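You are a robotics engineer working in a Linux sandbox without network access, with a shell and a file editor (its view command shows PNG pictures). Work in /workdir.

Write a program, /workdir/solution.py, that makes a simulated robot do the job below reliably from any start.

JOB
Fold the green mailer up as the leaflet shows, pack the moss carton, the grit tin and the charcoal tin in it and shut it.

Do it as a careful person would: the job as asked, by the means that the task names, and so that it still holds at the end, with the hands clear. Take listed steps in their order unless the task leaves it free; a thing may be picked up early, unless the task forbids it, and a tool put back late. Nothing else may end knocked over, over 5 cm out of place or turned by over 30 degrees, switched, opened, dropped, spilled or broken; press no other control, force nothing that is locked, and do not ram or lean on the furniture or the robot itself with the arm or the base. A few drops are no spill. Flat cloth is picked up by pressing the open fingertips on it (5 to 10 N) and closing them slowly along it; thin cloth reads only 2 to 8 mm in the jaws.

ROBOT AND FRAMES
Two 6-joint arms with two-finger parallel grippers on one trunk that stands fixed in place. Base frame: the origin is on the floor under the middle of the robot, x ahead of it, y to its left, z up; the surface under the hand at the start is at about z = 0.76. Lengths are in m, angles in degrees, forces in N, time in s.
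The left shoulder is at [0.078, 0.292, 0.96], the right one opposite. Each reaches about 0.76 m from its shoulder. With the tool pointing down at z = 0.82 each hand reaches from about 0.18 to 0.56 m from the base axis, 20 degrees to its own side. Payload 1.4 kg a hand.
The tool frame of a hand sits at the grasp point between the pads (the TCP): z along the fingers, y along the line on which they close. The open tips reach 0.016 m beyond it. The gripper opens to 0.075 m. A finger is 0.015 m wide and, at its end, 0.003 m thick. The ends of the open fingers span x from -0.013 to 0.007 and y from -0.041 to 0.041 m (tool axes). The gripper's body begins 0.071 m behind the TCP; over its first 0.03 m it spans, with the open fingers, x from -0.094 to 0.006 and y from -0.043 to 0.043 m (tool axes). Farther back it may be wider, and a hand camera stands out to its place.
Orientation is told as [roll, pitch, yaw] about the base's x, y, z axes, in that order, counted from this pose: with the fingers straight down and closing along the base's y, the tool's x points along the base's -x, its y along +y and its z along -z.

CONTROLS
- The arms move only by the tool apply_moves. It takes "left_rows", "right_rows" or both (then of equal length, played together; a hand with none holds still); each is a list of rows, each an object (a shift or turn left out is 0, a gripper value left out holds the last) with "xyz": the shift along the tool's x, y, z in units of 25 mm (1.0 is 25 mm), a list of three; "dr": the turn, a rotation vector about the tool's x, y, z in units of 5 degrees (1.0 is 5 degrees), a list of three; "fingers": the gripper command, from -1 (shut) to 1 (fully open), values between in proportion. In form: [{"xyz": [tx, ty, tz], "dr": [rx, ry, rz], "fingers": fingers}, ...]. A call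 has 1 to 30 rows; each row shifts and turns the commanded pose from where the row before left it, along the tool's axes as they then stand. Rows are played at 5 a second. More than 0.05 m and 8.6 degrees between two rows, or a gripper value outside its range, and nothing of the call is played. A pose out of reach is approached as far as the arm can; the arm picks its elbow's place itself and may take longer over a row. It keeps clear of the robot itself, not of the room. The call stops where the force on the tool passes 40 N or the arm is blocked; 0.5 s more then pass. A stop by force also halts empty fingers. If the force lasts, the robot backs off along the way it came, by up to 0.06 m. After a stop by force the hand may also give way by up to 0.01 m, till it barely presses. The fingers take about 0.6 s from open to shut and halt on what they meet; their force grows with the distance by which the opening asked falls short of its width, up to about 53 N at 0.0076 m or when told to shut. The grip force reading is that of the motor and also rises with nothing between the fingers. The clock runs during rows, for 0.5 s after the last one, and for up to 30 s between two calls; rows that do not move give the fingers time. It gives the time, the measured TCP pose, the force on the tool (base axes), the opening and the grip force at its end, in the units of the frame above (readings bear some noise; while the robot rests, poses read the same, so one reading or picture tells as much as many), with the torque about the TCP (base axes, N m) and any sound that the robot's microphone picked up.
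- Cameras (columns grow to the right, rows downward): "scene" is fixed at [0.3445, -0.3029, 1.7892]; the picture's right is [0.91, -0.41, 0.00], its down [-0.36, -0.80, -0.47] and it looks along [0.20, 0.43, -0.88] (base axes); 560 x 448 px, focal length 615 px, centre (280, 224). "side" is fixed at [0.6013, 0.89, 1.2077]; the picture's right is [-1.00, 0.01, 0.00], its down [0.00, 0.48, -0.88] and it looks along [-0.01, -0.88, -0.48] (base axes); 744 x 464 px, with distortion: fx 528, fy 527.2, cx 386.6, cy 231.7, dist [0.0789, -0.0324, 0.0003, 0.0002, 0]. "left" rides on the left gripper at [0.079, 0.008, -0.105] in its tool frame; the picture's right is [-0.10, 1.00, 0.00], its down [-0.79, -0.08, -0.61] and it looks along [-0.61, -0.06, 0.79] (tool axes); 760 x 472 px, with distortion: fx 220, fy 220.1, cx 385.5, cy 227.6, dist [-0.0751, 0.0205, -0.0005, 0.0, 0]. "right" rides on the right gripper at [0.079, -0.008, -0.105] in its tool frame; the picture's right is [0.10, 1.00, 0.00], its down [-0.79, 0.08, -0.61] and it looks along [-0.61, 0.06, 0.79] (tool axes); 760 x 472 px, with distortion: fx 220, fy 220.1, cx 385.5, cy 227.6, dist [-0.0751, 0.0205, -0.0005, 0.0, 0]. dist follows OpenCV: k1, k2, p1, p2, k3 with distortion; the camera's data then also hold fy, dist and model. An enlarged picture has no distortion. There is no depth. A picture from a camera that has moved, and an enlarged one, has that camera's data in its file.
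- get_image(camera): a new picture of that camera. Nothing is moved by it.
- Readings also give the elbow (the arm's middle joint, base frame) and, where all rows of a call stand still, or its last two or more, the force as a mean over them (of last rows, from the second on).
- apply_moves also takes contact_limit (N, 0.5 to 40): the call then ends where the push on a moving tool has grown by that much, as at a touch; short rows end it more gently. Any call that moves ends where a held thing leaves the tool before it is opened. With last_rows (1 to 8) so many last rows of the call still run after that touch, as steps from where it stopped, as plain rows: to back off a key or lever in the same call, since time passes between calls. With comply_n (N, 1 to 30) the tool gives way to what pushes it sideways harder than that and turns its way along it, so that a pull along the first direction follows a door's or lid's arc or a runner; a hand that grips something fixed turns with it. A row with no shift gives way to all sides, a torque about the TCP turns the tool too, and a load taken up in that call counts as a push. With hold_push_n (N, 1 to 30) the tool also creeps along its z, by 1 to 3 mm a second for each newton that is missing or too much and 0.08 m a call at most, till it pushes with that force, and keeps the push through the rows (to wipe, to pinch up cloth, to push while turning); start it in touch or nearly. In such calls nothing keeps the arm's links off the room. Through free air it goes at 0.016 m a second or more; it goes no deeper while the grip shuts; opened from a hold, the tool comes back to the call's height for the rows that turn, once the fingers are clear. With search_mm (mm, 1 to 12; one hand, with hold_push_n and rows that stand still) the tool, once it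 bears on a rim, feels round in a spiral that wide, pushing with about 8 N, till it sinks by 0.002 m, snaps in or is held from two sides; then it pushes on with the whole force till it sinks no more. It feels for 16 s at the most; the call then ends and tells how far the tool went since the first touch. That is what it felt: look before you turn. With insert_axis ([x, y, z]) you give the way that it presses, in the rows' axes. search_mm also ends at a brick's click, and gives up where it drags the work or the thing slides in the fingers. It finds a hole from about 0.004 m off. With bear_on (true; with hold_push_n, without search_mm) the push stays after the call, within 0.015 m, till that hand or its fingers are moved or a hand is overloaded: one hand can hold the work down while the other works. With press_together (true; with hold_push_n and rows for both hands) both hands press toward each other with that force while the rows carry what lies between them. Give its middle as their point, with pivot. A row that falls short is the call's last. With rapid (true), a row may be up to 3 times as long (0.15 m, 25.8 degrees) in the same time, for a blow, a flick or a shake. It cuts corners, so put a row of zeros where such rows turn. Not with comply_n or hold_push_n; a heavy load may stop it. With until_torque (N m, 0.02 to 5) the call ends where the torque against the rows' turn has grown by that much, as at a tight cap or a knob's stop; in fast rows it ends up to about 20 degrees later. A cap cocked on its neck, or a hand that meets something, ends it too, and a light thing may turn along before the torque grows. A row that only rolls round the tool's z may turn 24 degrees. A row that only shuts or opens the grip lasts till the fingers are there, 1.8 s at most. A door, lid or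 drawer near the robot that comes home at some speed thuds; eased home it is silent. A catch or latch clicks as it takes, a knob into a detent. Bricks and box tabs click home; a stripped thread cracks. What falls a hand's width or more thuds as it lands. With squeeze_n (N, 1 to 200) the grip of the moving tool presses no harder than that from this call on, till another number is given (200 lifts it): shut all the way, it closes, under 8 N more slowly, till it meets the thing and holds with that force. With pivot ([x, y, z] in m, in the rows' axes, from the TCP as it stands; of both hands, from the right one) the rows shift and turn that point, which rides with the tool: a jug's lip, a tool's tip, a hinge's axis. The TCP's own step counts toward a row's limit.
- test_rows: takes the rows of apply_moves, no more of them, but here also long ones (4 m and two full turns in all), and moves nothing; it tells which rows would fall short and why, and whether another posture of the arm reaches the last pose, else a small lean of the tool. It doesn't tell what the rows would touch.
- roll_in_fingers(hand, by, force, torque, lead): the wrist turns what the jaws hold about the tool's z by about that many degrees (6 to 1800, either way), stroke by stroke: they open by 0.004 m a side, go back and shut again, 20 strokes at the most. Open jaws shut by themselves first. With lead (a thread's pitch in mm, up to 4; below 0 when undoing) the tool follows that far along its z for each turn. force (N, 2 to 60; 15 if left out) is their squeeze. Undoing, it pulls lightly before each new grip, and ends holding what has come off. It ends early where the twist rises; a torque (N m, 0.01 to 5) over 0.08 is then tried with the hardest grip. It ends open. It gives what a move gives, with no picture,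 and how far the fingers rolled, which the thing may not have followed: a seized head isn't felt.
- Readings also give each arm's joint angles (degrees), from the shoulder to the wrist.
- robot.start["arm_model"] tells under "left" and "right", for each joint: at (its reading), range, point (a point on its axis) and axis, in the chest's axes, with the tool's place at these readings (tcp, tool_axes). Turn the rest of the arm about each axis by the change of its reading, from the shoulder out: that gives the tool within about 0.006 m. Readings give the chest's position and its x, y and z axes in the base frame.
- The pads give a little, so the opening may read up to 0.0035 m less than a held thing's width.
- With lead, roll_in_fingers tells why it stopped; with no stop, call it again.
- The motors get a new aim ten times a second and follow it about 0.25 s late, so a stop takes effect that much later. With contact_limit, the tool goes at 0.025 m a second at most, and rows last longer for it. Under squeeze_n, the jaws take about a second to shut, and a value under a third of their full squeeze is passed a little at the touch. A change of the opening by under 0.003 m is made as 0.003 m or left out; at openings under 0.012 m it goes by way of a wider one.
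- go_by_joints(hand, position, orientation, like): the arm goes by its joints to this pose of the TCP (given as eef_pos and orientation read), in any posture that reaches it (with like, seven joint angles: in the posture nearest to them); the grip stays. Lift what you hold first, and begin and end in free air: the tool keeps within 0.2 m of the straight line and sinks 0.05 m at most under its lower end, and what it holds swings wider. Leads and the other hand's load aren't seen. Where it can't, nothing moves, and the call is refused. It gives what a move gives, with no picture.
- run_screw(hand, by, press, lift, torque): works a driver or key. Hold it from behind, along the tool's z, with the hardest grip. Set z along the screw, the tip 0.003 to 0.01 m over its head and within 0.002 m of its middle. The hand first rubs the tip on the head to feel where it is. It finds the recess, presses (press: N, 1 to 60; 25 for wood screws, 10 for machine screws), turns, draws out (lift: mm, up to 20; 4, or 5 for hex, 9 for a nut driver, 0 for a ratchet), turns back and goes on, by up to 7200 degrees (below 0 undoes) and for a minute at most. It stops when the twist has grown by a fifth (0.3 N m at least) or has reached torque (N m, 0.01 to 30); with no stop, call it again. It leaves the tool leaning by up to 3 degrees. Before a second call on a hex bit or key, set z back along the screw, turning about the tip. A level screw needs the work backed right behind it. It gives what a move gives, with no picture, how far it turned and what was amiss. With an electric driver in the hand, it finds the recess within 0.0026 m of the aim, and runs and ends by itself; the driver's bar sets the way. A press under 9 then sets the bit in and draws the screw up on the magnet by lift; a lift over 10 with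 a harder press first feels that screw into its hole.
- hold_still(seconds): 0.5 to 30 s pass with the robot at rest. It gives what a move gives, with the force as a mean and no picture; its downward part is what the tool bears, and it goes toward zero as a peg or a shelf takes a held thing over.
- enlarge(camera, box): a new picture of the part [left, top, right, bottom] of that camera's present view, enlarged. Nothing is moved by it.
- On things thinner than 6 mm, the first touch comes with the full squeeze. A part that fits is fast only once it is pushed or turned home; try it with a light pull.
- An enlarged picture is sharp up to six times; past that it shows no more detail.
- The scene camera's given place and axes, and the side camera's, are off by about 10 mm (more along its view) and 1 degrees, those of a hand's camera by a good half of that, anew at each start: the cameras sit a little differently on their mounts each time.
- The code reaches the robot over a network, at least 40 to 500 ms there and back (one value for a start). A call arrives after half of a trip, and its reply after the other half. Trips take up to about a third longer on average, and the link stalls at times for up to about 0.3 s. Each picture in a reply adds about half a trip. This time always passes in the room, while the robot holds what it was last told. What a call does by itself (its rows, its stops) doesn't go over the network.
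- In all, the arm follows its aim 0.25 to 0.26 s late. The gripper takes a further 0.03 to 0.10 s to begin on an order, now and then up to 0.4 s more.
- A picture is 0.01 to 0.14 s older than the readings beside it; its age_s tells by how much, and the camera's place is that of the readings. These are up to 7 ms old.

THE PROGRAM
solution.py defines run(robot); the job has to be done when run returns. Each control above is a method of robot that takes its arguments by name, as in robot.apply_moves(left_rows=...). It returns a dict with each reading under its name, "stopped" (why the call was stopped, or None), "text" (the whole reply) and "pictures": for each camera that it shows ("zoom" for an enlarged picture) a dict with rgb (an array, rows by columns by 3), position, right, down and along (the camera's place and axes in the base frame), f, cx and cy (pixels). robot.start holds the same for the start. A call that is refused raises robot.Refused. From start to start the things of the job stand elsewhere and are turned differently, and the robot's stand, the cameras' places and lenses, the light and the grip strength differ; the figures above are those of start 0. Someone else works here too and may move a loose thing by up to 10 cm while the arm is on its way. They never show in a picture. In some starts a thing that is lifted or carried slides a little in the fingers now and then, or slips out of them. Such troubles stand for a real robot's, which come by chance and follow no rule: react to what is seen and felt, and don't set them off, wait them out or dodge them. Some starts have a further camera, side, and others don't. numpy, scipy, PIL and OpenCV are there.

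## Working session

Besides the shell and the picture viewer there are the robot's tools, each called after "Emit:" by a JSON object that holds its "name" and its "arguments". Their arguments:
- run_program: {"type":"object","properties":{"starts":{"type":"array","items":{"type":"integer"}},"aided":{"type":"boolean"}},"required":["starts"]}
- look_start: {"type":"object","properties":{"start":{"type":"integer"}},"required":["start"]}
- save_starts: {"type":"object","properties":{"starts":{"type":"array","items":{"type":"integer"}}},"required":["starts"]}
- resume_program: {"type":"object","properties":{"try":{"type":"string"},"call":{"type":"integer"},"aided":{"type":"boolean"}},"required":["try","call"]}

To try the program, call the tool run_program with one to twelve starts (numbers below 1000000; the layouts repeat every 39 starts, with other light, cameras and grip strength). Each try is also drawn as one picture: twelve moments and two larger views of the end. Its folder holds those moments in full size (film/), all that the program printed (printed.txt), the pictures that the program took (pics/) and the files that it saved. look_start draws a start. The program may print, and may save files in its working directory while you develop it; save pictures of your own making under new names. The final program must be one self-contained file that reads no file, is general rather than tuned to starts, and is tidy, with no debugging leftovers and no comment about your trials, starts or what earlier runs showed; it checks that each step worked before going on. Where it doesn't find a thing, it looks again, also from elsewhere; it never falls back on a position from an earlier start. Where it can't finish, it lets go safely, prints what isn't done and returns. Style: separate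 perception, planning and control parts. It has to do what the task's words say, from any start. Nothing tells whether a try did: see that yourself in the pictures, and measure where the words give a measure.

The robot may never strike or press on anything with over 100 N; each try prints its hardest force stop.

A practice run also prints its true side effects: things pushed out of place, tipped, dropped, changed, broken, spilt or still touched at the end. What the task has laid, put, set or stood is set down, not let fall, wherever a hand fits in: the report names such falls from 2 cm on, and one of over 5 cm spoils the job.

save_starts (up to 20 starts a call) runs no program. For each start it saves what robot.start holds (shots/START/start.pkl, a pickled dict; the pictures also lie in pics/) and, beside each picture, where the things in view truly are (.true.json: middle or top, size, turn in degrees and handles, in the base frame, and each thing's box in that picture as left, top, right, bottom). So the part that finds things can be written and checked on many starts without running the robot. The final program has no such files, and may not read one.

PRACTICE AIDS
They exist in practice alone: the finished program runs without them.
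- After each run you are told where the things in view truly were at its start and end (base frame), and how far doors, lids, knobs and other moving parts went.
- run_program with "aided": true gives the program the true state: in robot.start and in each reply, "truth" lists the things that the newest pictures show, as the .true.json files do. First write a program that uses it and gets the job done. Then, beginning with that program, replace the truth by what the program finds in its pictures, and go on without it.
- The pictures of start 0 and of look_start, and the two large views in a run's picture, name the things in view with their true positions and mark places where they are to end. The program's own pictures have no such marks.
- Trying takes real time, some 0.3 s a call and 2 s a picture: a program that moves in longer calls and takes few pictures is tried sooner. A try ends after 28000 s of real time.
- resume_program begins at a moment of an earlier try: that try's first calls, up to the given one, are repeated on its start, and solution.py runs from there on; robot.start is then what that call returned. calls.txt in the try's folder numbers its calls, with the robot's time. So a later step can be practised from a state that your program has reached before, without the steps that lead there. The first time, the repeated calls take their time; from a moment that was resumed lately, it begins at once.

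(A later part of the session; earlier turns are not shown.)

```bash
cd /workdir; sed -n 420,900p src/c_plan.py
```

```text
    return [*ways, pull, end.but(push=pull.push, checks=3), end, Way(end.place + 0.02 * Z, moved)]


def front_grip_ways(mailer, v, angles=()):
    """Come down over the front wall, grip it and turn it to the given angles."""
    def way(angle, slant=0., height=36, opening=0.):
        turned = mailer.folded({'front': angle})
        return Way(turned.at(-56.5 - height, v, 0, 'front'), turned, opening, touch=['front'],
                   swing=turn(mailer.along(Y), angle + slant - 90))

    start = mailer.angles['front']
    slant = np.clip(80 - start, 0, 8)
    over = way(start, slant, 64, HOLD)
    return [over.but(place=over.place + 0.022 * Z, touch=()), way(start, slant, 36, HOLD), way(start + slant),
            *map(way, angles)]


def side_grip_ways(mailer, hand, u):
    """Come down over a finished side wall and grip it."""
    touch = side_parts(hand)
    return [Way(mailer.at(u, SIDE[hand] * 89.9, z), mailer, opening, touch=touch * (z < 70))
            for z, opening in ((82, 0.04), (32, 0.04), (32, 0))]


def ear_grip_ways(mailer, hand):
    """Come down over a back ear, grip it, and stand the back wall up by it."""
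    ear = f'{hand} back ear'
    upright = mailer.folded({'back': NEARLY_UPRIGHT, ear: max(mailer.angles[ear], 88)})

    def way(share, height=35, opening=0.):
        state = mailer.folded({name: mailer.angles[name] + share * (upright.angles[name] - mailer.angles[name])
                               for name in ('back', ear)})
        return Way(state.at(56.5 + height, SIDE[hand] * 124, 0, ear), state, opening, touch=[ear] * (height < 70),
                   swing=state.frames[ear][:3, :3] @ upright.frames[ear][:3, :3].T, speed=0.06)

    return [way(0, 84, HOLD), way(0, 35, HOLD), way(0), way(0.5), way(1)]


def carried(way, move):
    """The waypoint of a gripping hand after it has moved the mailer."""
    return Way(carry(move, way.place), way.mailer.moved(move @ way.mailer.pose), touch=way.touch,
               swing=move[:3, :3] @ way.swing)


def carrying(ways, moves):
    """The waypoints of a grip and of moves made with it; the end of a slide is checked."""
    return ways + [carried(ways[-1], move).but(checks=3 * (index == STAGES - 1)) for index, move in enumerate(moves)]


def slide(start, goal):
    """The moves that lead the mailer in stages from one pose to another."""
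    return [blend(start, goal, share) @ inverse(start) for share in np.linspace(0, 1, STAGES + 1)[1:]]


def rolled(mailer, hand, angle, pivot):
    """The move that raises one side of the mailer."""
    return hinge(mailer.at(0, -SIDE[hand] * pivot), mailer.along(X), SIDE[hand] * angle)


def fold_ways(mailer, name, spot, goal, touch=(), sag=0., dwell=0.5):
    """Push a panel round its crease with the shut tips, hold it there, and let it spring back.

    Where the fingers' flanks may touch the panels, the tips pass lower by up to sag.
    """
    panel, start = PANELS[name], mailer.angles[name]
    radius = norm(np.cross(mm(*spot, 0) - panel.point, panel.axis))
    rest = max(start, springs_to(min(goal, 150)))

    def way(angle, standoff=0., loaded_from=start):
        state = mailer.folded({name: angle})
        facing = state.frames[name][:3, 2]
        place = state.at(*spot, panel=name) - facing * (CARD / 2 + standoff) - sag * cosd(min(angle, 90)) * Z
        flank = [name] if standoff == 0 and goal - angle > 45 else []
        return Way(place, state, push=resistance(name, radius, loaded_from, angle) * facing,
                   touch=[*touch, *flank], facing=facing)

    angles = np.linspace(start, goal, int((goal - start) / 20) + 2)
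    return [way(start, 0.02 + sag), *map(way, angles[:-1]), way(goal).but(checks=4, dwell=dwell),
            way((goal + rest) / 2, 0, rest), way(rest, 0, rest), way(rest, 0.014 + sag, rest)]


def lever_ways(mailer, v, finger, peak):
    """Stand one finger on the floor, pinch the front wall's edge with the other, and tip the hand."""
    far = TIP - finger * 0.035 * Y

    def way(angle, height=0, force=0, reach=0, opening=WIDE, speed=0.05):
        swing = turn(mailer.along(Y), angle)
        return Way(mailer.at(-51.5, v, 3 + height) - swing @ mailer.along(mm(reach, 0, 0)),
                   mailer.folded({'front': angle}), opening, -force * Z, ['floor', 'front', 'table'],
                   swing=swing, point=far + finger * mm(0, reach, 0), speed=speed)

    return [way(0, 25), way(0, 5), way(0, 0, 5, 36, speed=GENTLE), way(0, 0, 18, 14),
            *(way(a, 0, 19, 10 - min(2 * a, 28), 0, 0.03) for a in np.linspace(3, peak, 6)),
            way(peak, 0, 16), way(peak), way(peak, 30).but(mailer=mailer.folded({'front': springs_to(peak)}))]


def wedge_ways(mailer, v, finger, goal=132):
    """Raise the front wall from under its edge on the slanted inner face of an open finger."""
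    opening, start = 0.055, max(mailer.angles['front'], 0)
    depth = np.clip(64 * sind(start) - 2, 5, 12)

    def way(angle, force=0., back=0., lower=depth, speed=0.05):
        out, up = mailer.along([-cosd(angle), 0, sind(angle)]), mailer.along([sind(angle), 0, cosd(angle)])
        on_edge = 0.0642 * out + mailer.along(mm(0.3 * lower, 0, -lower))
        on_face = 0.053 * out - CARD / 2 * up + mailer.along(mm(0, 0, 1.5))
        place = mailer.at(-56.5, v, 0) + on_edge + np.clip((angle - 50) / 30, 0, 1) * (on_face - on_edge)
        grip = 2.8 / np.tan(np.radians(min(22 + angle, 90))) * (back == 0)
        return Way(place - mailer.along(mm(back, 0, 0)), mailer.folded({'front': angle}), opening,
                   force * up - grip * out, ['front', 'left front ear', 'right front ear', 'table'],
                   point=TIP + finger * opening / 2 * Y, speed=speed)

    rest = springs_to(goal)
    angles = [start, start + 4, *np.linspace(start + 12, goal, 8)]
    ways = [way(a, resistance('front', 0.055, start, a)).but(checks=int(a > 30)) for a in angles]
    landed, under = (first.but(push=first.push - 2.5 * Z) for first in (way(start, 0, 12, speed=GENTLE), ways[0]))
    return [way(start, 0, 12, depth - 22), landed, under, *ways[1:-1],
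            ways[-1].but(checks=4, dwell=1), way((goal + rest) / 2, 0.7), way(rest, 0, 16)]


def heave_ways(mailer, lifted, hand, u):
    """Slip the shut tips under the lifted side of the mailer, and swing its outer wall up on them.

    Where the upper crease has given way already, they push on the outer wall itself.
    """
    side = SIDE[hand]
    touch = side_parts(hand)

    def way(v, z, angle, force):
        state = mailer.folded({touch[0]: angle})
        return Way(mailer.at(u, side * v, z), state, push=force * state.frames[touch[0]][:3, 2], touch=touch)

    rise = [(186, 18, 30, 1), (168, 34, 40, 1.3), (146, 50, 50, 1.6), (122, 56, 66, 2)]
    if mailer.angles[touch[1]] > 25:
        rise = [(148, 8, 12, 0), (145, 21, 26, 3), (137, 34, 42, 3), (122, 49, 64, 2)]
    return [way(245, 15, 0, 0).but(mailer=lifted), way(200, 9, 0, 0).but(mailer=lifted), *(way(*stage) for stage in rise),
            way(106, 56, 82, 2), way(95, 54, 92, 2), way(115, 56, 72, 0.7), way(145, 52, 50, 0),
            way(175, 55, 48, 0)]


def lid_way(mailer, angle, start=0., out=0, u=240):
    """The open left hand astride the lid's far corner, its lower finger bearing the back wall."""
    opening, force = 0.05, resistance('back', 0.184, start, angle)
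    state = mailer.folded({'back': angle, 'lid': max(mailer.angles['lid'], 12 * force)})
    place = state.at(u, 50 + out, -1.5 - 20 * max(cosd(angle), 0), 'tuck')
    place[2] = max(place[2], TABLE + 0.009)
    return Way(place, state, opening, force * state.frames['lid'][:3, 2], ['lid', 'tuck'],
               spin=-min(angle, 95) * 0.9, point=TIP + opening / 2 * Y)


def lift_ways(mailer):
    """Raise the back wall by the lid for the first time, and set it back to where it rests."""
    return [*(lid_way(mailer, angle, 0, -4, 248) for angle in (10, 24, 38, 52, 66, 82)),
            *(lid_way(mailer, 28, 28, out, 248) for out in (-4, 50))]


def swing_ways(mailer, peak):
    """Take the lid's corner from the side and swing the back wall well past upright."""
    start, rest = mailer.angles['back'], springs_to(peak) - 6
    angles = np.linspace(start, peak, 7)
    return [lid_way(mailer, start, start, 50), *(lid_way(mailer, angle, min(start, 30)) for angle in angles[:-1]),
            lid_way(mailer, peak, 30).but(checks=4, dwell=8), *(lid_way(mailer, angle, rest) for angle in (110, 88)),
            *(lid_way(mailer, rest, rest, out) for out in (0, 50))]


def ear_ways(mailer, name, peak):
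    """Turn an ear in; a back ear overhangs the tips at first, and takes its wall along as it goes."""
    hand, end, _ = name.split()
    ways = fold_ways(mailer, name, (80 if end == 'back' else -82, SIDE[hand] * 128), peak, dwell=3)
    if end == 'front':
        return ways
    first = ways[0].but(place=np.maximum(ways[0].place, [-1, -1, TABLE + 0.012]))
    return [first.but(place=first.place + mailer.along(mm(18, SIDE[hand] * 22, 10))),
            *(way.but(touch=[name]) for way in (first, ways[1])),
            *(way.but(mailer=way.mailer.folded({'back': 92}), touch=[name]) for way in ways[2:-3]), *ways[-3:]]


def side_parts(hand):
    return [f'{hand} {part}' for part in ('outer', 'top', 'inner', 'front ear', 'back ear')]


def roll_over_ways(mailer, hand, u=20):
    """Turn an inner wall over with one finger while the other keeps the outer wall up, then pinch.

    The finger keeps away from the upper crease: bent too far, it sets the tabs on the floor.
    A wall that has been rolled before and has sagged outward is first stood up from behind.
    """
    side, touch = SIDE[hand], side_parts(hand)
    outer, top, inner = walls = touch[:3]
    start, bent = mailer.angles[outer], mailer.angles[top] + mailer.angles[inner]

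    def way(place, state, force):
        rim = side * carry(inverse(mailer.pose), state.at(u, side * 158.3, 0, outer))[1]
        opening = np.clip(max(rim, 0.0933) + 0.0057 - side * carry(inverse(mailer.pose), place)[1], 0.026, WIDE)
        return Way(place, state, opening, force * state.frames[inner][:3, 2], touch,
                   swing=turn(mailer.along(X), -side * np.interp(state.angles[inner], [50, 80], [10, 3])),
                   point=TIP - side * opening / 2 * Y, speed=0.05)

    def stand(angle, standoff=0):
        state = mailer.folded({outer: angle})
        if start + bent > 105:
            return way(state.at(u, side * 197, -1.5 - 1.5 * standoff, inner), state, 0)
        return way(state.at(u, side * 227.6, 0, inner) + mailer.along(mm(0, side * (3 + standoff), -18)), state, 0)

    def scoop(angle, out=0, rise=0):
        state = mailer.folded({outer: angle})
        return Way(state.at(u, side * 138, -2, outer) + mailer.along(mm(0, side * out, rise)), state, 0.07,
                   2 * (out == 0) * state.frames[outer][:3, 2], touch, swing=turn(mailer.along(X), -side * 35),
                   point=TIP + side * 0.035 * Y, speed=0.05)

    def bend(first, second, radius):
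        state = mailer.folded({outer: 90, top: first, inner: second} | ({'back': 91} if first > 55 else {}))
        return way(state.at(u, side * (165.2 + radius), -1.5, inner), state, min(first / 20, 1) * 120 / (radius + 6))

    bends = [(4, 4, 30), (20, 15, 30), (38, 28, 31), (52, 42, 32), (58, 56, 36), (62, 72, 42), (64, 86, 48), (66, 98, 50)]
    done = sum(first + second < bent - 10 for first, second, _ in bends[:4])
    rolled = mailer.folded(dict.fromkeys(walls, 90) | {'back': 91})
    standing = [stand(start, 16), *map(stand, np.linspace(start, max(start, 76), 3))]
    if bent > 80 and start < 78:
        standing = [scoop(start, 18, 40), scoop(start, 18), scoop((start + 90) / 2), scoop(90)]
    *bending, last = (bend(*bends[max(index, done)]) for index in range(len(bends)))
    return [*standing, *bending, last.but(checks=2),
            Way(mailer.at(u, side * 89.9, 16), rolled, 0, -3 * Z, touch, speed=0.03)]


def palm_ways(low, force):
    """Load the palm on a pinched wall, loosen the fingers under that load, and take it off."""
    pressed = low.but(push=-force * Z, speed=0.08)
    loose = low.but(push=-25 * Z, opening=0.0125, speed=0.08)
    return [low.but(push=-6 * Z, speed=0.04), *[pressed] * 5, pressed.but(opening=loose.opening), *[loose] * 4,
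            loose.but(push=0 * Z, speed=0.16)]


GRASP_TILTS = np.array([-30, -20, -10, 0, 10, 20, 25, 30, 35, 40, 45.])
GRASPS = lean(GRASP_TILTS, 0, 0), ((GRASP_TILTS - 30) / 30) ** 2
GRASP_HEIGHT = mm(0, 0, 7)
BERTHS = {'moss carton': (4, -34, -34), 'grit tin': (4, 27, 1), 'charcoal tin': (10, 55, 45)}  # u, v lowered, v final


def pick_ways(mailer, name, pose, roll=0):
    """Come down round a good and lift it; the tool's orientation counts from the good's frame."""
    width = GOODS[name][1]
    down = Way(carry(pose, GRASP_HEIGHT + mm(0, 0, abs(roll) / 4)), mailer, min(width + 0.02, WIDE),
               touch=[name, 'table', 'floor'], swing=pose[:3, :3] @ turn(X, roll), speed=0.04)
    if PANELS['floor'].outside(carry(inverse(mailer.pose), pose[:3, 3])) < 0:
        down = down.but(opening=width + 0.01, touch=[*down.touch, *GOODS])
        return [above(down, 0.07), down, above(down, 0.075, opening=width, speed=0.08)]
    return [above(down, 0.045), down, above(down, 0.05, opening=width, speed=0.08)]


def put_ways(lowered, final, height):
    """Lower a held good from a height, slide it to its place, set it down and leave it."""
    loose = final.but(opening=final.opening + 0.005)
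    return [above(lowered, height, touch=['lid', 'tuck']), above(lowered, 0.03, speed=0.08), above(lowered, 0.003),
            above(final, 0.003, checks=3), final.but(push=-1.5 * Z, speed=GENTLE), loose,
            above(loose, 0.025), above(loose, height + 0.005, speed=0.1)]


def stow_ways(mailer, name, heading):
    """Put a good in its berth; it comes down a little to the side and pushes the earlier ones along."""
    u, *vs = BERTHS[name]
    lowered, final = (Way(mailer.at(u, v, 3) + GRASP_HEIGHT, mailer, GOODS[name][1], speed=speed,
                          touch=['floor', 'lid', 'tuck', 'table', *GOODS], swing=mailer.pose[:3, :3] @ turn(Z, heading))
                      for v, speed in zip(vs, (0.05, 0.03)))
    return put_ways(lowered, final, 0.075)


def set_down_ways(mailer, name, pose):
    way = pick_ways(mailer, name, pose)[1].but(opening=GOODS[name][1])
    return put_ways(way, way, 0.05)


def in_berth(name, pose):
    """Whether a good, at a pose in the mailer's frame, leaves room for the others, the wings and the tuck flap."""
    u, v, _ = pose[:3, 3] * 1000
    low, high = {'moss carton': (-64, -20), 'grit tin': (-18, 14), 'charcoal tin': (28, 56)}[name]
    askew = 0 if name in ROUND else abs(wrap(yaw_of(pose), 180))
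    return low < v < high and 500 * GOODS[name][0] - 54 < u < 35 and askew < 28


def twist_ways(mailer, v, give, peak):
    """Grip the tuck flap at its edge and turn the hand about its crease, while the lid gives way."""
    start, rest = mailer.angles['tuck'], springs_to(peak)

    def way(angle, opening=0., out=0.):
        share = np.clip((angle - rest) / (peak - rest), 0, 1)
        state = mailer.folded({'tuck': angle, 'lid': mailer.angles['lid'] - give * share})
        pull = (resistance('tuck', 0.109, start, angle) + give * share / 14) * state.frames['lid'][:3, 2]
        return Way(state.at(264, v, 0, 'tuck'), state, opening, -pull, touch=['tuck'] * (out == 0),
                   swing=state.frames['tuck'][:3, :3] @ upright.T, point=TIP + out * Z)

    upright = mailer.pose[:3, :3] @ turn(Y, -90)
    loose = way(rest).but(push=0 * Z)
    return [way(start, HOLD, 0.05), way(start, HOLD), *map(way, np.linspace(start, peak, 7)),
            way((peak + rest) / 2).but(push=0 * Z), loose, loose.but(opening=0.02),
            loose.but(opening=0.02, point=TIP + 0.05 * Z)]


def curl_ways(mailer, hand, finger, peak):
    """Sweep a wing round with the nearer finger as the lid gives way, and pinch it toward the lid that the other backs."""
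    name, side, u, radius = f'{hand} wing', SIDE[hand], 173, 44
    start, ahead = mailer.angles[name], mailer.frames['lid'][:3, 2]

    def way(angle, standoff=0.):
        give = 7 * max(cosd(angle), 0) * min((angle - start) / 15, 1)
        state = mailer.folded({name: angle, 'lid': mailer.angles['lid'] + give})
        facing = state.frames[name][:3, 2]
        place = state.at(u, side * (83 + radius), -1.5 - standoff, name) - 0.003 * max(cosd(angle), 0) * ahead
        backed = (place - mailer.at(u, 0, -1.5, 'lid')) @ ahead
        opening = backed + np.interp(angle, [90, 140], [0.008, 0]) if angle > 90 else 0.054
        force = resistance(name, radius / 1000, start, angle) * (facing - min(facing @ ahead, 0) * ahead)
        return Way(place, state, opening, force, [name, 'lid'] * (standoff == 0),
                   point=TIP + finger * opening / 2 * Y, speed=0.06, checks=int(angle > start))

    pinch = way(peak).but(dwell=2)
    loose = Way(pinch.place + (0.066 - pinch.opening) * ahead, mailer.folded({name: 92}), 0.072,
                touch=[name, 'lid'], point=TIP + finger * 0.036 * Y)
    return [way(start, 16), *map(way, np.linspace(start, peak, 9)[:-1]), pinch, loose,
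            loose.but(place=loose.place + mailer.along(mm(0, side * 70, 0)), touch=())]


def shut_ways(mailer, finger, v):
    """Take the roof that lid and tuck make between the fingers, lead the tuck in, and press."""
    start, rest = mailer.angles['lid'], mailer.angles['tuck']
    touch = ['lid', 'tuck']

    def roof(lid, tuck, pitch, inward=0., onward=0., checks=0):
        state = mailer.folded({'lid': lid, 'tuck': tuck})
        swing = turn(mailer.along(Y), -pitch)
        near, across = state.at(271.5, v, -1.5, 'tuck'), swing @ mailer.along(X)
        outward, _, normal = state.frames['lid'][:3, :3].T
        opening = (state.at(230.5, v, -1.5, 'lid') - near) @ normal / (across @ normal)
        opening = max(opening + 0.003, 0.046) if lid < 20 else opening
        return Way(near, state, opening, onward * normal - inward * outward, touch,
                   swing=swing, point=TIP + finger * opening / 2 * Y, speed=0.04, checks=checks)

    def press(lid, force, rise=0., checks=0):
        state = mailer.folded({'lid': lid, 'tuck': np.interp(lid, [62, 90], [105, 91])})
        return Way(state.at(190, v, -1.5, 'lid') + rise * Z, state, 0.062, force * state.frames['lid'][:3, 2], touch,
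                   swing=turn(mailer.along(Y), np.interp(lid, [62, 90], [-12, 2])),
                   point=TIP - finger * 0.031 * Y, speed=0.03, checks=checks)

    home = [press(90, 5), press(90, 14), press(90, 0), press(90, 0, 0.04)]
    if start > 62:
        return [press(start, 0, 0.03), press(start, 1), *home]
    leading = [(24, 112, -2, 3.5, 1.5, 1), (38, 116, 8, 4, 2.5, 1), (48, 118, 16, 4, 2.5, 1), (57, 118, 21, 4, 2.5, 1),
               (66, 117, 24, 4, 2.5, 2)]
    pitch = np.interp(start, [15, 62], [-4, 22])
    first = roof(start, rest, pitch)
    return [above(first, 0.03, touch=()), first, roof(start + 3, max(rest, 72), pitch, 1.5),
            roof(start + 6, max(rest, 92), pitch, 2.5, 0, 1), roof(start + 10, 106, pitch, 3, 0, 1),
            *(roof(*stage) for stage in leading if stage[0] > start + 10), press(73, 3), press(82, 3), *home]
```

```bash
cd /workdir; cat src/d_ctl.py src/d_work.py
```

```text
# ======================================================================================
# Control
# ======================================================================================

class Bump(Trouble):
    """A move was stopped before its end."""


class Hands:
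    """Moves the two hands through true poses with given pushes, and takes the pictures."""

    def __init__(self, robot):
        self.robot, self.reading = robot, robot.start
        self.arms = {hand: Arm(hand) for hand in SIDE}
        self.aim = {hand: self.read_pose(hand) for hand in SIDE}
        self.opening = {hand: self.reading[f'{hand}_opening'] for hand in SIDE}
        self.push = {hand: np.zeros(3) for hand in SIDE}
        self.adrift = set(SIDE)  # the hands whose commanded pose is only roughly known
        self.cameras = {}
        self.clicks = 0  # heard since the last wall was locked
        self.laden = False

    def read_pose(self, hand):
        roll, pitch, yaw = self.reading[f'{hand}_orientation']
        return frame(turn(Z, yaw) @ turn(Y, pitch) @ turn(X, roll) @ Arm.DOWN,
                     self.reading[f'{hand}_eef_pos'])

    def joints(self, hand):
        return self.arms[hand].true_joints(self.read_pose(hand), -self.push[hand])

    def pose(self, hand):
        return self.arms[hand].true_pose(self.read_pose(hand), -self.push[hand])

    def tip(self, hand, point=TIP):
        return carry(self.pose(hand), point)

    def force(self, hand, point=TIP):
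        arm = self.arms[hand]
        return arm.exerted(arm.solve(self.aim[hand]), arm.solve(self.read_pose(hand)), point)

    def astray(self, hand):
        """Whether a free hand rests further from its aim than friction explains."""
        step = difference(self.aim[hand], self.read_pose(hand))
        return norm(step[:3]) > 0.006 or norm(step[3:]) > 1.5

    def width(self, hand):
        return self.reading[f'{hand}_opening']

    def balls(self, hand):
        return self.arms[hand].balls(self.joints(hand), self.width(hand))

    def view(self, camera, box=None):
        """A new picture, with the camera's pose as far as it has been measured."""
        if box is None:
            picture = self.robot.get_image(camera=camera)['pictures'][camera]
        else:
            picture = self.robot.enlarge(camera=camera, box=box)['pictures']['zoom']
        view = View(picture)
        if camera in self.cameras:
            view.pose = self.cameras[camera]
        elif camera in SIDE and self.arms[camera].mount is not None:
            view.pose = self.pose(camera) @ self.arms[camera].mount
            view.doubt = np.r_[[0.002] * 3, [0.5] * 3]
        view.blockers = tuple(np.concatenate(part) for part in zip(*map(self.balls, SIDE)))
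        return view

    def send(self, **arguments):
        """Make one call of rows; returns why it was stopped, if it was."""
        try:
            self.reading = self.robot.apply_moves(**arguments)
        except self.robot.Refused as refusal:
            return f'refused: {refusal}'
        self.clicks += (self.reading.get('heard') or '').count('click')
        return self.reading['stopped'] or ''

    def play(self, steps, rest=2, **options):
        """Play each hand's list of (motors' aim, opening), one row for each, and let them rest."""
        rows = {}
        for hand, aims in steps.items():
            rows[hand] = []
            for aim, opening in aims:
                pose = self.arms[hand].forward(aim)
                step = difference(self.aim[hand], pose)
                rows[hand].append({'xyz': (step[:3] / 0.025).tolist(), 'dr': (step[3:] / 5).tolist(),
                                   'fingers': float(np.clip(2 * opening / WIDE - 1, -1, 1))})
                self.aim[hand], self.opening[hand] = pose, opening
        count = max(map(len, rows.values())) + rest
        for first in range(0, count, 30):
            reason = self.send(**options, **{f'{hand}_rows': (part + [{}] * count)[first:min(first + 30, count)]
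                                             for hand, part in rows.items()})
            if reason or 'approached as far as' in self.reading['text']:
                meant = {hand: [(self.arms[hand].solve(self.aim[hand]), self.opening[hand])] for hand in SIDE}
                for hand in SIDE if reason else rows:
                    self.aim[hand] = self.read_pose(hand)
                    self.adrift.add(hand)
                if 'left the tool' in reason and not self.laden:
                    row = re.search(r'row (\d+)', reason)
                    done = first + (max(int(row.group(1)), 1) if row else 30)
                    return self.resume(meant | steps, done, rest, **options)
                for hand in SIDE if reason else rows:
                    self.push[hand] = np.zeros(3)
                raise Bump(reason or 'a pose was out of reach')

    def anchor(self, hand, place):
        """Make a commanded pose certain again: go by the joints to a place close by, pointing down."""
        with contextlib.suppress(self.robot.Refused):
            self.reading = self.robot.go_by_joints(hand=hand, position=place.tolist(), orientation=[0, 0, 0],
                                                   like=list(self.reading[f'{hand}_joint angles']))
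            if not self.reading['stopped']:
                self.aim[hand] = frame(Arm.DOWN, place)
                self.adrift.discard(hand)

    def resume(self, steps, done, rest, **options):
        """Go on with steps that were cut short because card slid in the fingers."""
        left = {}
        for hand, aims in steps.items():
            (aim, opening), *later = aims[min(done, len(aims)) - 1:]
            start = self.arms[hand].solve(self.aim[hand])
            count = int(3 * self.rows_between(hand, start, aim)) + 1
            left[hand] = [(joints, opening) for joints in np.linspace(start, aim, count + 1)[1:]] + later
        self.play(left, rest, **options)

    def rows_between(self, hand, start, end):
        step = difference(*self.arms[hand].forward(np.array([start, end])))
        return max(norm(step[:3]) / 0.036, norm(step[3:]) / 7.5)

    def travel(self, hand, path, opening, rest=1):
        """Follow closely spaced joint angles through free air."""
        arm = self.arms[hand]
        aims = np.clip(arm.motor_aim(arm.base @ arm.forward(path[1:])), Arm.LOW, Arm.HIGH)
        aims = np.vstack([arm.solve(self.aim[hand]), aims])
        times = np.cumsum([0] + [self.rows_between(hand, a, b) + 1e-6 for a, b in zip(aims, aims[1:])])
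        count = int(times[-1] + 3)
        speeds = np.minimum(1, 0.35 * np.minimum(np.arange(count) + 1, count - np.arange(count)))
        ticks = np.cumsum(speeds) / speeds.sum() * times[-1]
        self.push[hand] = np.zeros(3)
        self.play({hand: [(np.array([np.interp(t, times, column) for column in aims.T]), opening)
                          for t in ticks]}, rest)

    def follow(self, *strokes, rest=2, **options):
        """Run strokes of one hand or of both, waypoint by waypoint and in step."""
        steps = {stroke.hand: [] for stroke in strokes}
        last = {hand: (self.arms[hand].solve(self.aim[hand]), self.opening[hand]) for hand in steps}
        for index in range(len(strokes[0].ways)):
            goals, count = {}, 1
            for stroke in strokes:
                hand, way, arm = stroke.hand, stroke.ways[index], self.arms[stroke.hand]
                aim = arm.motor_aim(stroke.poses[index], way.push, way.point)
                if np.isnan(aim).any():
                    raise NoWay('a pose is out of reach')
                goals[hand], self.push[hand] = (aim, way.opening), way.push
                travel = norm(carry(arm.forward(aim) - arm.forward(last[hand][0]), TIP))
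                count = max(count, self.rows_between(hand, last[hand][0], aim), 5 * travel / way.speed - 0.2)
            for hand, goal in goals.items():
                steps[hand] += zip(*(np.linspace(a, b, int(np.ceil(count)) + 1)[1:]
                                     for a, b in zip(last[hand], goal)))
            last = goals
        self.play(steps, rest, **options)

    def reaches(self, stroke):
        arm = self.arms[stroke.hand]
        return all(arm.leeway(arm.motor_aim(pose, way.push, way.point)) > 1 for pose, way in zip(stroke.poses, stroke.ways))

    def run(self, stroke, limit=1.):
        """Follow a stroke; at waypoints that are checked, make up for what the tip falls short, if it is within a limit."""
        done, shift = 0, np.zeros(3)
        for index, way in enumerate(stroke.ways):
            for _ in range(way.checks):
                parts = [stroke.part(min(done, index), index + 1).moved(frame(place=share * shift)) for share in (1, 0.5, 0)]
                self.follow(next(filter(self.reaches, parts), parts[-1]))
                done = index + 1
                short = carry(stroke.poses[index], way.point) - self.tip(stroke.hand, way.point)
                if norm(short) > limit:
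                    raise Bump('the fingers are held back')
                if norm(short) < 0.003 or norm(self.force(stroke.hand, way.point) - way.push) > 7:
                    break
                shift = limited(shift + limited(short, 0.012), 0.028)
            if way.dwell:
                self.reading = self.robot.hold_still(seconds=way.dwell)
            if way.checks > 1:
                shift = np.zeros(3)
        if done < len(stroke.ways):
            self.follow(stroke.part(done))

    def grip(self, hand, opening, rest=4, **options):
        self.play({hand: [(self.arms[hand].solve(self.aim[hand]), opening)]}, rest, **options)

    def ease(self, hand, pose):
        """Move slowly to a nearby pose with no push, or as far toward it as things allow."""
        with contextlib.suppress(Trouble):
            way = Way(carry(pose, TIP), None, self.opening[hand], speed=0.05)
            self.follow(Stroke(hand, [way], pose[:3, :3]), rest=1)

    def slacken(self, hand):
        """Take all load off a hand where it is, and loosen its grip."""
        if self.push[hand].any() or norm(self.force(hand)) > 6:
            self.ease(hand, self.pose(hand))
        width = self.width(hand)
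        with contextlib.suppress(Trouble):
            self.grip(hand, min(width + 0.016, WIDE) if width > 0.001 else 0, 2, squeeze_n=200)


PARK = {'left': frame(Arm.DOWN, [0.30, 0.37, 1.02]), 'right': frame(Arm.DOWN, [0.30, -0.35, 1.02])}
LOOKOUTS = [(0.30, 0.35, 1.02), (0.40, 0.17, 1.02), (0.36, 0.47, 1.02), (0.30, 0.08, 1.04)]  # x, y to its own side, z
CREASE_RANGES = {'front': (0, 110), 'back': (0, 100), 'lid': (-10, 92), 'tuck': (0, 110)} | {
    f'{hand} {part}': span for hand in SIDE for part, span in (
        ('front ear', (-50, 110)), ('back ear', (-20, 110)), ('outer', (0, 90)), ('top', (0, 100)),
        ('inner', (0, 100)), ('wing', (0, 110)))}

Hold = collections.namedtuple('Hold', 'kind stroke way')


class Worker:
    """Keeps track of how things stand, and takes the hands to their work and away from it."""

    def __init__(self, robot):
        self.hands = Hands(robot)
        self.arms = self.hands.arms
        start = {name: View(picture) for name, picture in robot.start['pictures'].items()}
        self.seats = {hand: inverse(self.hands.read_pose(hand)) @ start[hand].pose for hand in SIDE}
        self.scene, self.views = start['scene'], []
        self.planner = Planner(self.arms, Room(*find_table(self.scene)))
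        self.mailer = Mailer(on_table(5, 0, 0))
        self.hold = None
        self.worked, self.latched = set(), set()

    @property
    def room(self):
        return self.planner.room

    # Looking

    def survey(self):
        """Find the blank, and measure the arms and cameras against it."""
        for hand in SIDE:
            self.park(hand)
        blank = self.find_blank()
        sightings, mounts = [], {}
        for hand in SIDE:
            views = []
            for pose in self.planner.survey_poses(hand, blank, self.seats[hand], self.hands.balls(OTHER[hand])):
                self.go(hand, pose, WIDE, rest=2)
                views.append(self.hands.view(hand))
                camera, information, fit = camera_from_blank(views[-1], blank, [0.02] * 3 + [3] * 3)
                if fit > 0.5:
                    sightings.append((hand, self.hands.read_pose(hand), camera, information))
            mounts[hand] = mount_from_fingers(views[:3], self.seats[hand])
            self.park(hand)
            before, self.scene = self.scene, self.hands.view('scene')
            if blank_shift(before, self.scene, blank) > 0.003:
                raise Moved('the blank has been moved')
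            if sum(sighting[0] == hand for sighting in sightings) < 4:
                raise Trouble(f'the {hand} camera does not see the blank')
        self.mailer = calibrate(self.arms, sightings, mounts, self.seats, blank)
        self.scene.pose = self.hands.cameras['scene'] = camera_from_blank(
            self.scene, self.mailer, [0.015] * 3 + [1.5] * 3, (14, 8, 5, 3, 2))[0]
        self.planner.room = Room(*find_table(self.scene))

    def find_blank(self):
        for _ in self.lookouts(SIDE):
            self.scene = self.hands.view('scene')
            blank, share = find_blank([self.scene])
            if share > 0.5:
                return blank
        raise Trouble('the flat mailer is not to be seen')

    def lookouts(self, hands):
        """Take hands to one place after another, from which they see and at which they hide other things."""
        for index, place in enumerate(LOOKOUTS):
            for hand in hands:
                if index == 0:
                    self.park(hand)
                elif index < 3 or hand == 'right':
                    self.go(hand, frame(Arm.DOWN, np.multiply(place, [1, SIDE[hand], 1])), rest=2)
            yield

    def close_up(self, place, half=110):
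        """An enlarged picture from the scene camera."""
        reach, size = np.array([half, 0.8 * half]), np.array(self.scene.rgb.shape[1::-1])
        middle = np.clip(self.scene.pixels(place), reach, size - reach).round()
        return self.hands.view('scene', np.r_[middle - reach, middle + reach].astype(int).tolist())

    def spreads(self, guess):
        """By how much each crease that is still free may be off its angle in a guessed state."""
        fixed = [name for hand in self.latched for name in side_parts(hand)] + ['floor'] * (guess.angles['floor'] == 0)
        spreads = {name: 4 if name in ('floor', 'back', 'lid') else 6 if name in self.worked else 2.5
                   for name in PANELS if name not in fixed}
        return spreads | ({'front': 2, 'back': 2} if self.latched else {})

    def guesses(self, expected, changed):
        """The expected state, and others that it may be mistaken for: tipped back on the lid, or bent higher up."""
        level = expected.level
        tips = (12, 24) if self.hold is None and 'back' in self.worked and level.angles['back'] < 40 else ()
        tops = [name for name in changed if name.endswith('top') and level.angles[name] < 25]
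        return [level, *(level.folded({'floor': tip, 'back': tip}) for tip in tips),
                *(level.folded({name: 55}) for name in tops)]

    def look(self, *changed):
        """Fit the mailer's state to new pictures; the named creases may be at any angle."""
        self.worked.update(changed)

        def fit(guess, names):
            spreads = self.spreads(guess)
            return sight_mailer(self.views, guess, spreads, {
                name: span for name, span in CREASE_RANGES.items() if name in names and spreads.get(name, 0) > 2})

        def sight(expected, names):
            return max((fit(guess, names) for guess in self.guesses(expected, names)), key=lambda result: result.score)

        self.views = [self.close_up(self.mailer.at(40, 0, 60)), *map(self.hands.view, SIDE)]
        sighting = sight(self.mailer, changed)
        if sighting.agreement < 0.55:
            moved = self.mailer if self.hold else relocated(self.hands.view('scene'), self.mailer, 2, 60)
            self.views[0] = self.close_up(moved.at(40, 0, 60))
            sighting = max(sighting, sight(moved, self.worked), key=lambda result: result.agreement)
        if sighting.agreement < 0.35:
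            raise Trouble('the mailer is not seen as it should be')
        self.mailer = sighting.mailer
        return sighting.agreement

    def find_goods(self):
        """Find the goods and their tray; goods that are known to be in the mailer may stay unseen."""
        room, views, found = self.room, [], {}
        for _ in self.lookouts(['right']):
            views += [self.hands.view('scene'), self.hands.view('right'), *self.views[:2]]
            for name, rough in find_goods(views, room, self.mailer).items():
                pose, sureness = locate_good(views, name, rough, room, self.mailer)
                if sureness > 0.3:
                    found[name] = pose
            unseen = [name for name in GOODS if name not in found and name not in room.contents]
            tray = find_tray(found)
            if not unseen and (tray is not None or room.tray is not None):
                break
        for name, pose in found.items():
            room.note(name, pose, self.mailer)
        room.tray = room.tray if tray is None else tray
        if unseen:
            raise Trouble(f'the {unseen[0]} is not to be seen')

    # Choosing

    def options(self, hand, variants, choices, alone=False):
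        """The strokes for variants of waypoints, best first; unless alone, clear of the other arm as it stands."""
        other = None if alone else self.hands.balls(OTHER[hand])
        strokes = [stroke for rank, ways in enumerate(variants)
                   for stroke in self.planner.strokes(hand, ways, (choices[0], choices[1] + 0.5 * rank), other)]
        return ranked(strokes)

    def finger_options(self, hand, build, pitches, rolls, alone=False):
        """The strokes that one finger leads, with the fingers one behind the other and either in front."""
        other = None if alone else self.hands.balls(OTHER[hand])
        return ranked([stroke for finger in (-1, 1) for ways in build(finger) for stroke in self.planner.strokes(
            hand, ways, postures(self.mailer.pose, pitches, rolls, either(90 * finger)), other)])

    # Moving

    def go(self, hand, pose, opening=None, rest=1, load=0.):
        """Take a hand to a pose through free air."""
        opening = self.hands.opening[hand] if opening is None else opening
        start, goal = self.hands.joints(hand), self.arms[hand].joints_at(pose)
        other = self.hands.balls(OTHER[hand])
        if not sphere_gaps(*self.arms[hand].balls(goal, opening), *other) > Planner.APART / 2:
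            raise NoWay(f'the {hand} hand cannot get there')
        for width in (opening, self.hands.opening[hand]):
            path = self.planner.path(hand, start, goal, width, self.mailer, other, load)
            if path is not None:
                return self.hands.travel(hand, path, width, rest)
        raise NoWay(f'the {hand} hand finds no free way')

    def parked(self, hand):
        return norm(self.hands.tip(hand) - carry(PARK[hand], TIP)) < 0.045

    def park(self, hand):
        if not self.parked(hand):
            self.go(hand, PARK[hand], rest=2)
        if hand in self.hands.adrift or self.hands.astray(hand):
            self.hands.anchor(hand, PARK[hand][:3, 3])

    def approach(self, stroke):
        """Go to the start of a stroke, and make sure that a loose mailer is still where it was."""
        self.go(stroke.hand, stroke.poses[0], stroke.ways[0].opening)
        if self.hold is None:
            planned = self.mailer
            self.look()
            if self.mailer.distance(planned.pose) > 0.009:
                raise Moved('the mailer has been moved')
            self.mailer = planned

    def perform(self, stroke, *changed):
        self.approach(stroke)
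        self.worked.update(changed)
        self.hands.run(stroke)
        self.mailer = stroke.ways[-1].mailer
        self.look(*changed)

    # Holding

    def holds(self, kind, hand):
        return self.hold is not None and (self.hold.kind, self.hold.stroke.hand) == (kind, hand)

    def press_on(self, kind, stroke):
        self.approach(stroke)
        self.hands.follow(stroke.part(1, 4))
        self.hold = Hold(kind, stroke, stroke.ways[3])
        self.mailer = self.mailer.level

    def grip(self, kind, stroke, moves=0):
        """Take hold of a wall, and make the stroke's first moves with it."""
        self.approach(stroke)
        self.hands.follow(stroke.part(0, 2))
        self.hands.grip(stroke.hand, 0)
        if not 0.0008 < self.hands.width(stroke.hand) < 0.0135:
            raise Trouble(f'the {stroke.hand} hand has not got hold of the wall')
        self.hands.run(stroke.part(2, 3 + moves))
        self.hold = Hold(kind, stroke, stroke.ways[2 + moves])
        self.mailer = self.hold.way.mailer

    def tilt(self, move=np.eye(4)):
        """Move the gripped mailer away from where it stands, or back there."""
        self.hands.follow(self.hold.stroke.along(carried(self.hold.way, move).but(speed=0.04)))

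    def bear_down(self, force=12):
        """Press the gripped mailer on the table, as hard as the arm's give allows."""
        _, stroke, way = self.hold
        share = min(0.09 / self.arms[stroke.hand].lag(way.poses(stroke.rotation), -force * Z), 1)
        self.hands.follow(stroke.along(way.but(push=-share * force * Z, speed=0.04)))

    def turn_wall(self, name, angle):
        """Turn the front or the back wall by an angle, in the hand that grips it."""
        way = self.hold.way
        turned = way.mailer.folded({name: way.mailer.angles[name] + angle})
        move = turned.frames[name] @ inverse(way.mailer.frames[name])
        self.hold = self.hold._replace(way=carried(way, move).but(mailer=turned))
        self.mailer = self.mailer.folded({name: self.mailer.angles[name] + angle})
        self.tilt()

    def let_go(self):
        """Take the load off, open the fingers, and leave the way the hand came."""
        _, stroke, way = self.hold
        first, second = stroke.ways[:2]
        loose = Way(way.place, way.mailer, first.opening, facing=way.facing, swing=way.swing)
        if self.hands.push[stroke.hand].any():
            self.hands.follow(stroke.along(loose.but(opening=way.opening, speed=0.05)), rest=1)
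        if loose.opening != way.opening:
            self.hands.grip(stroke.hand, loose.opening, 3)
        self.hold = None
        back = way.swing @ first.swing.T @ (first.place - second.place)
        self.hands.follow(stroke.along(loose.but(place=way.place + back, facing=0 * Z)), rest=0)

    def release(self):
        """Take both hands away from the mailer, the one that holds it last, and look at it."""
        if self.hold is not None:
            self.park(OTHER[self.hold.stroke.hand])
            self.let_go()
        if not all(map(self.parked, SIDE)):
            self.withdraw()
            self.look()

    def withdraw(self, hands=SIDE):
        """Park hands; one that finds no way first draws back a little."""
        for attempt, hand in itertools.product(range(5), hands):
            try:
                self.park(hand)
            except Trouble:
                if attempt:
                    pose = self.hands.pose(hand)
                    self.hands.ease(hand, frame(place=0.04 * unit(Z - pose[:3, 2])) @ pose)

    def recover(self):
        """After a mishap: take both hands away, one that holds the mailer last, and see how things stand."""
        holders = [self.hold.stroke.hand] if self.hold else []
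        for hands in ([hand for hand in SIDE if hand not in holders], holders):
            for hand in hands:
                self.hands.slacken(hand)
            if not all(map(self.parked, hands)):
                with contextlib.suppress(Trouble):
                    self.look(*self.worked)
            self.withdraw(hands)
        self.hold = None
        for _ in self.lookouts(SIDE):
            with contextlib.suppress(Trouble):
                self.look(*self.worked)
                return self.withdraw()
        raise Trouble('the mailer is not to be seen')
```

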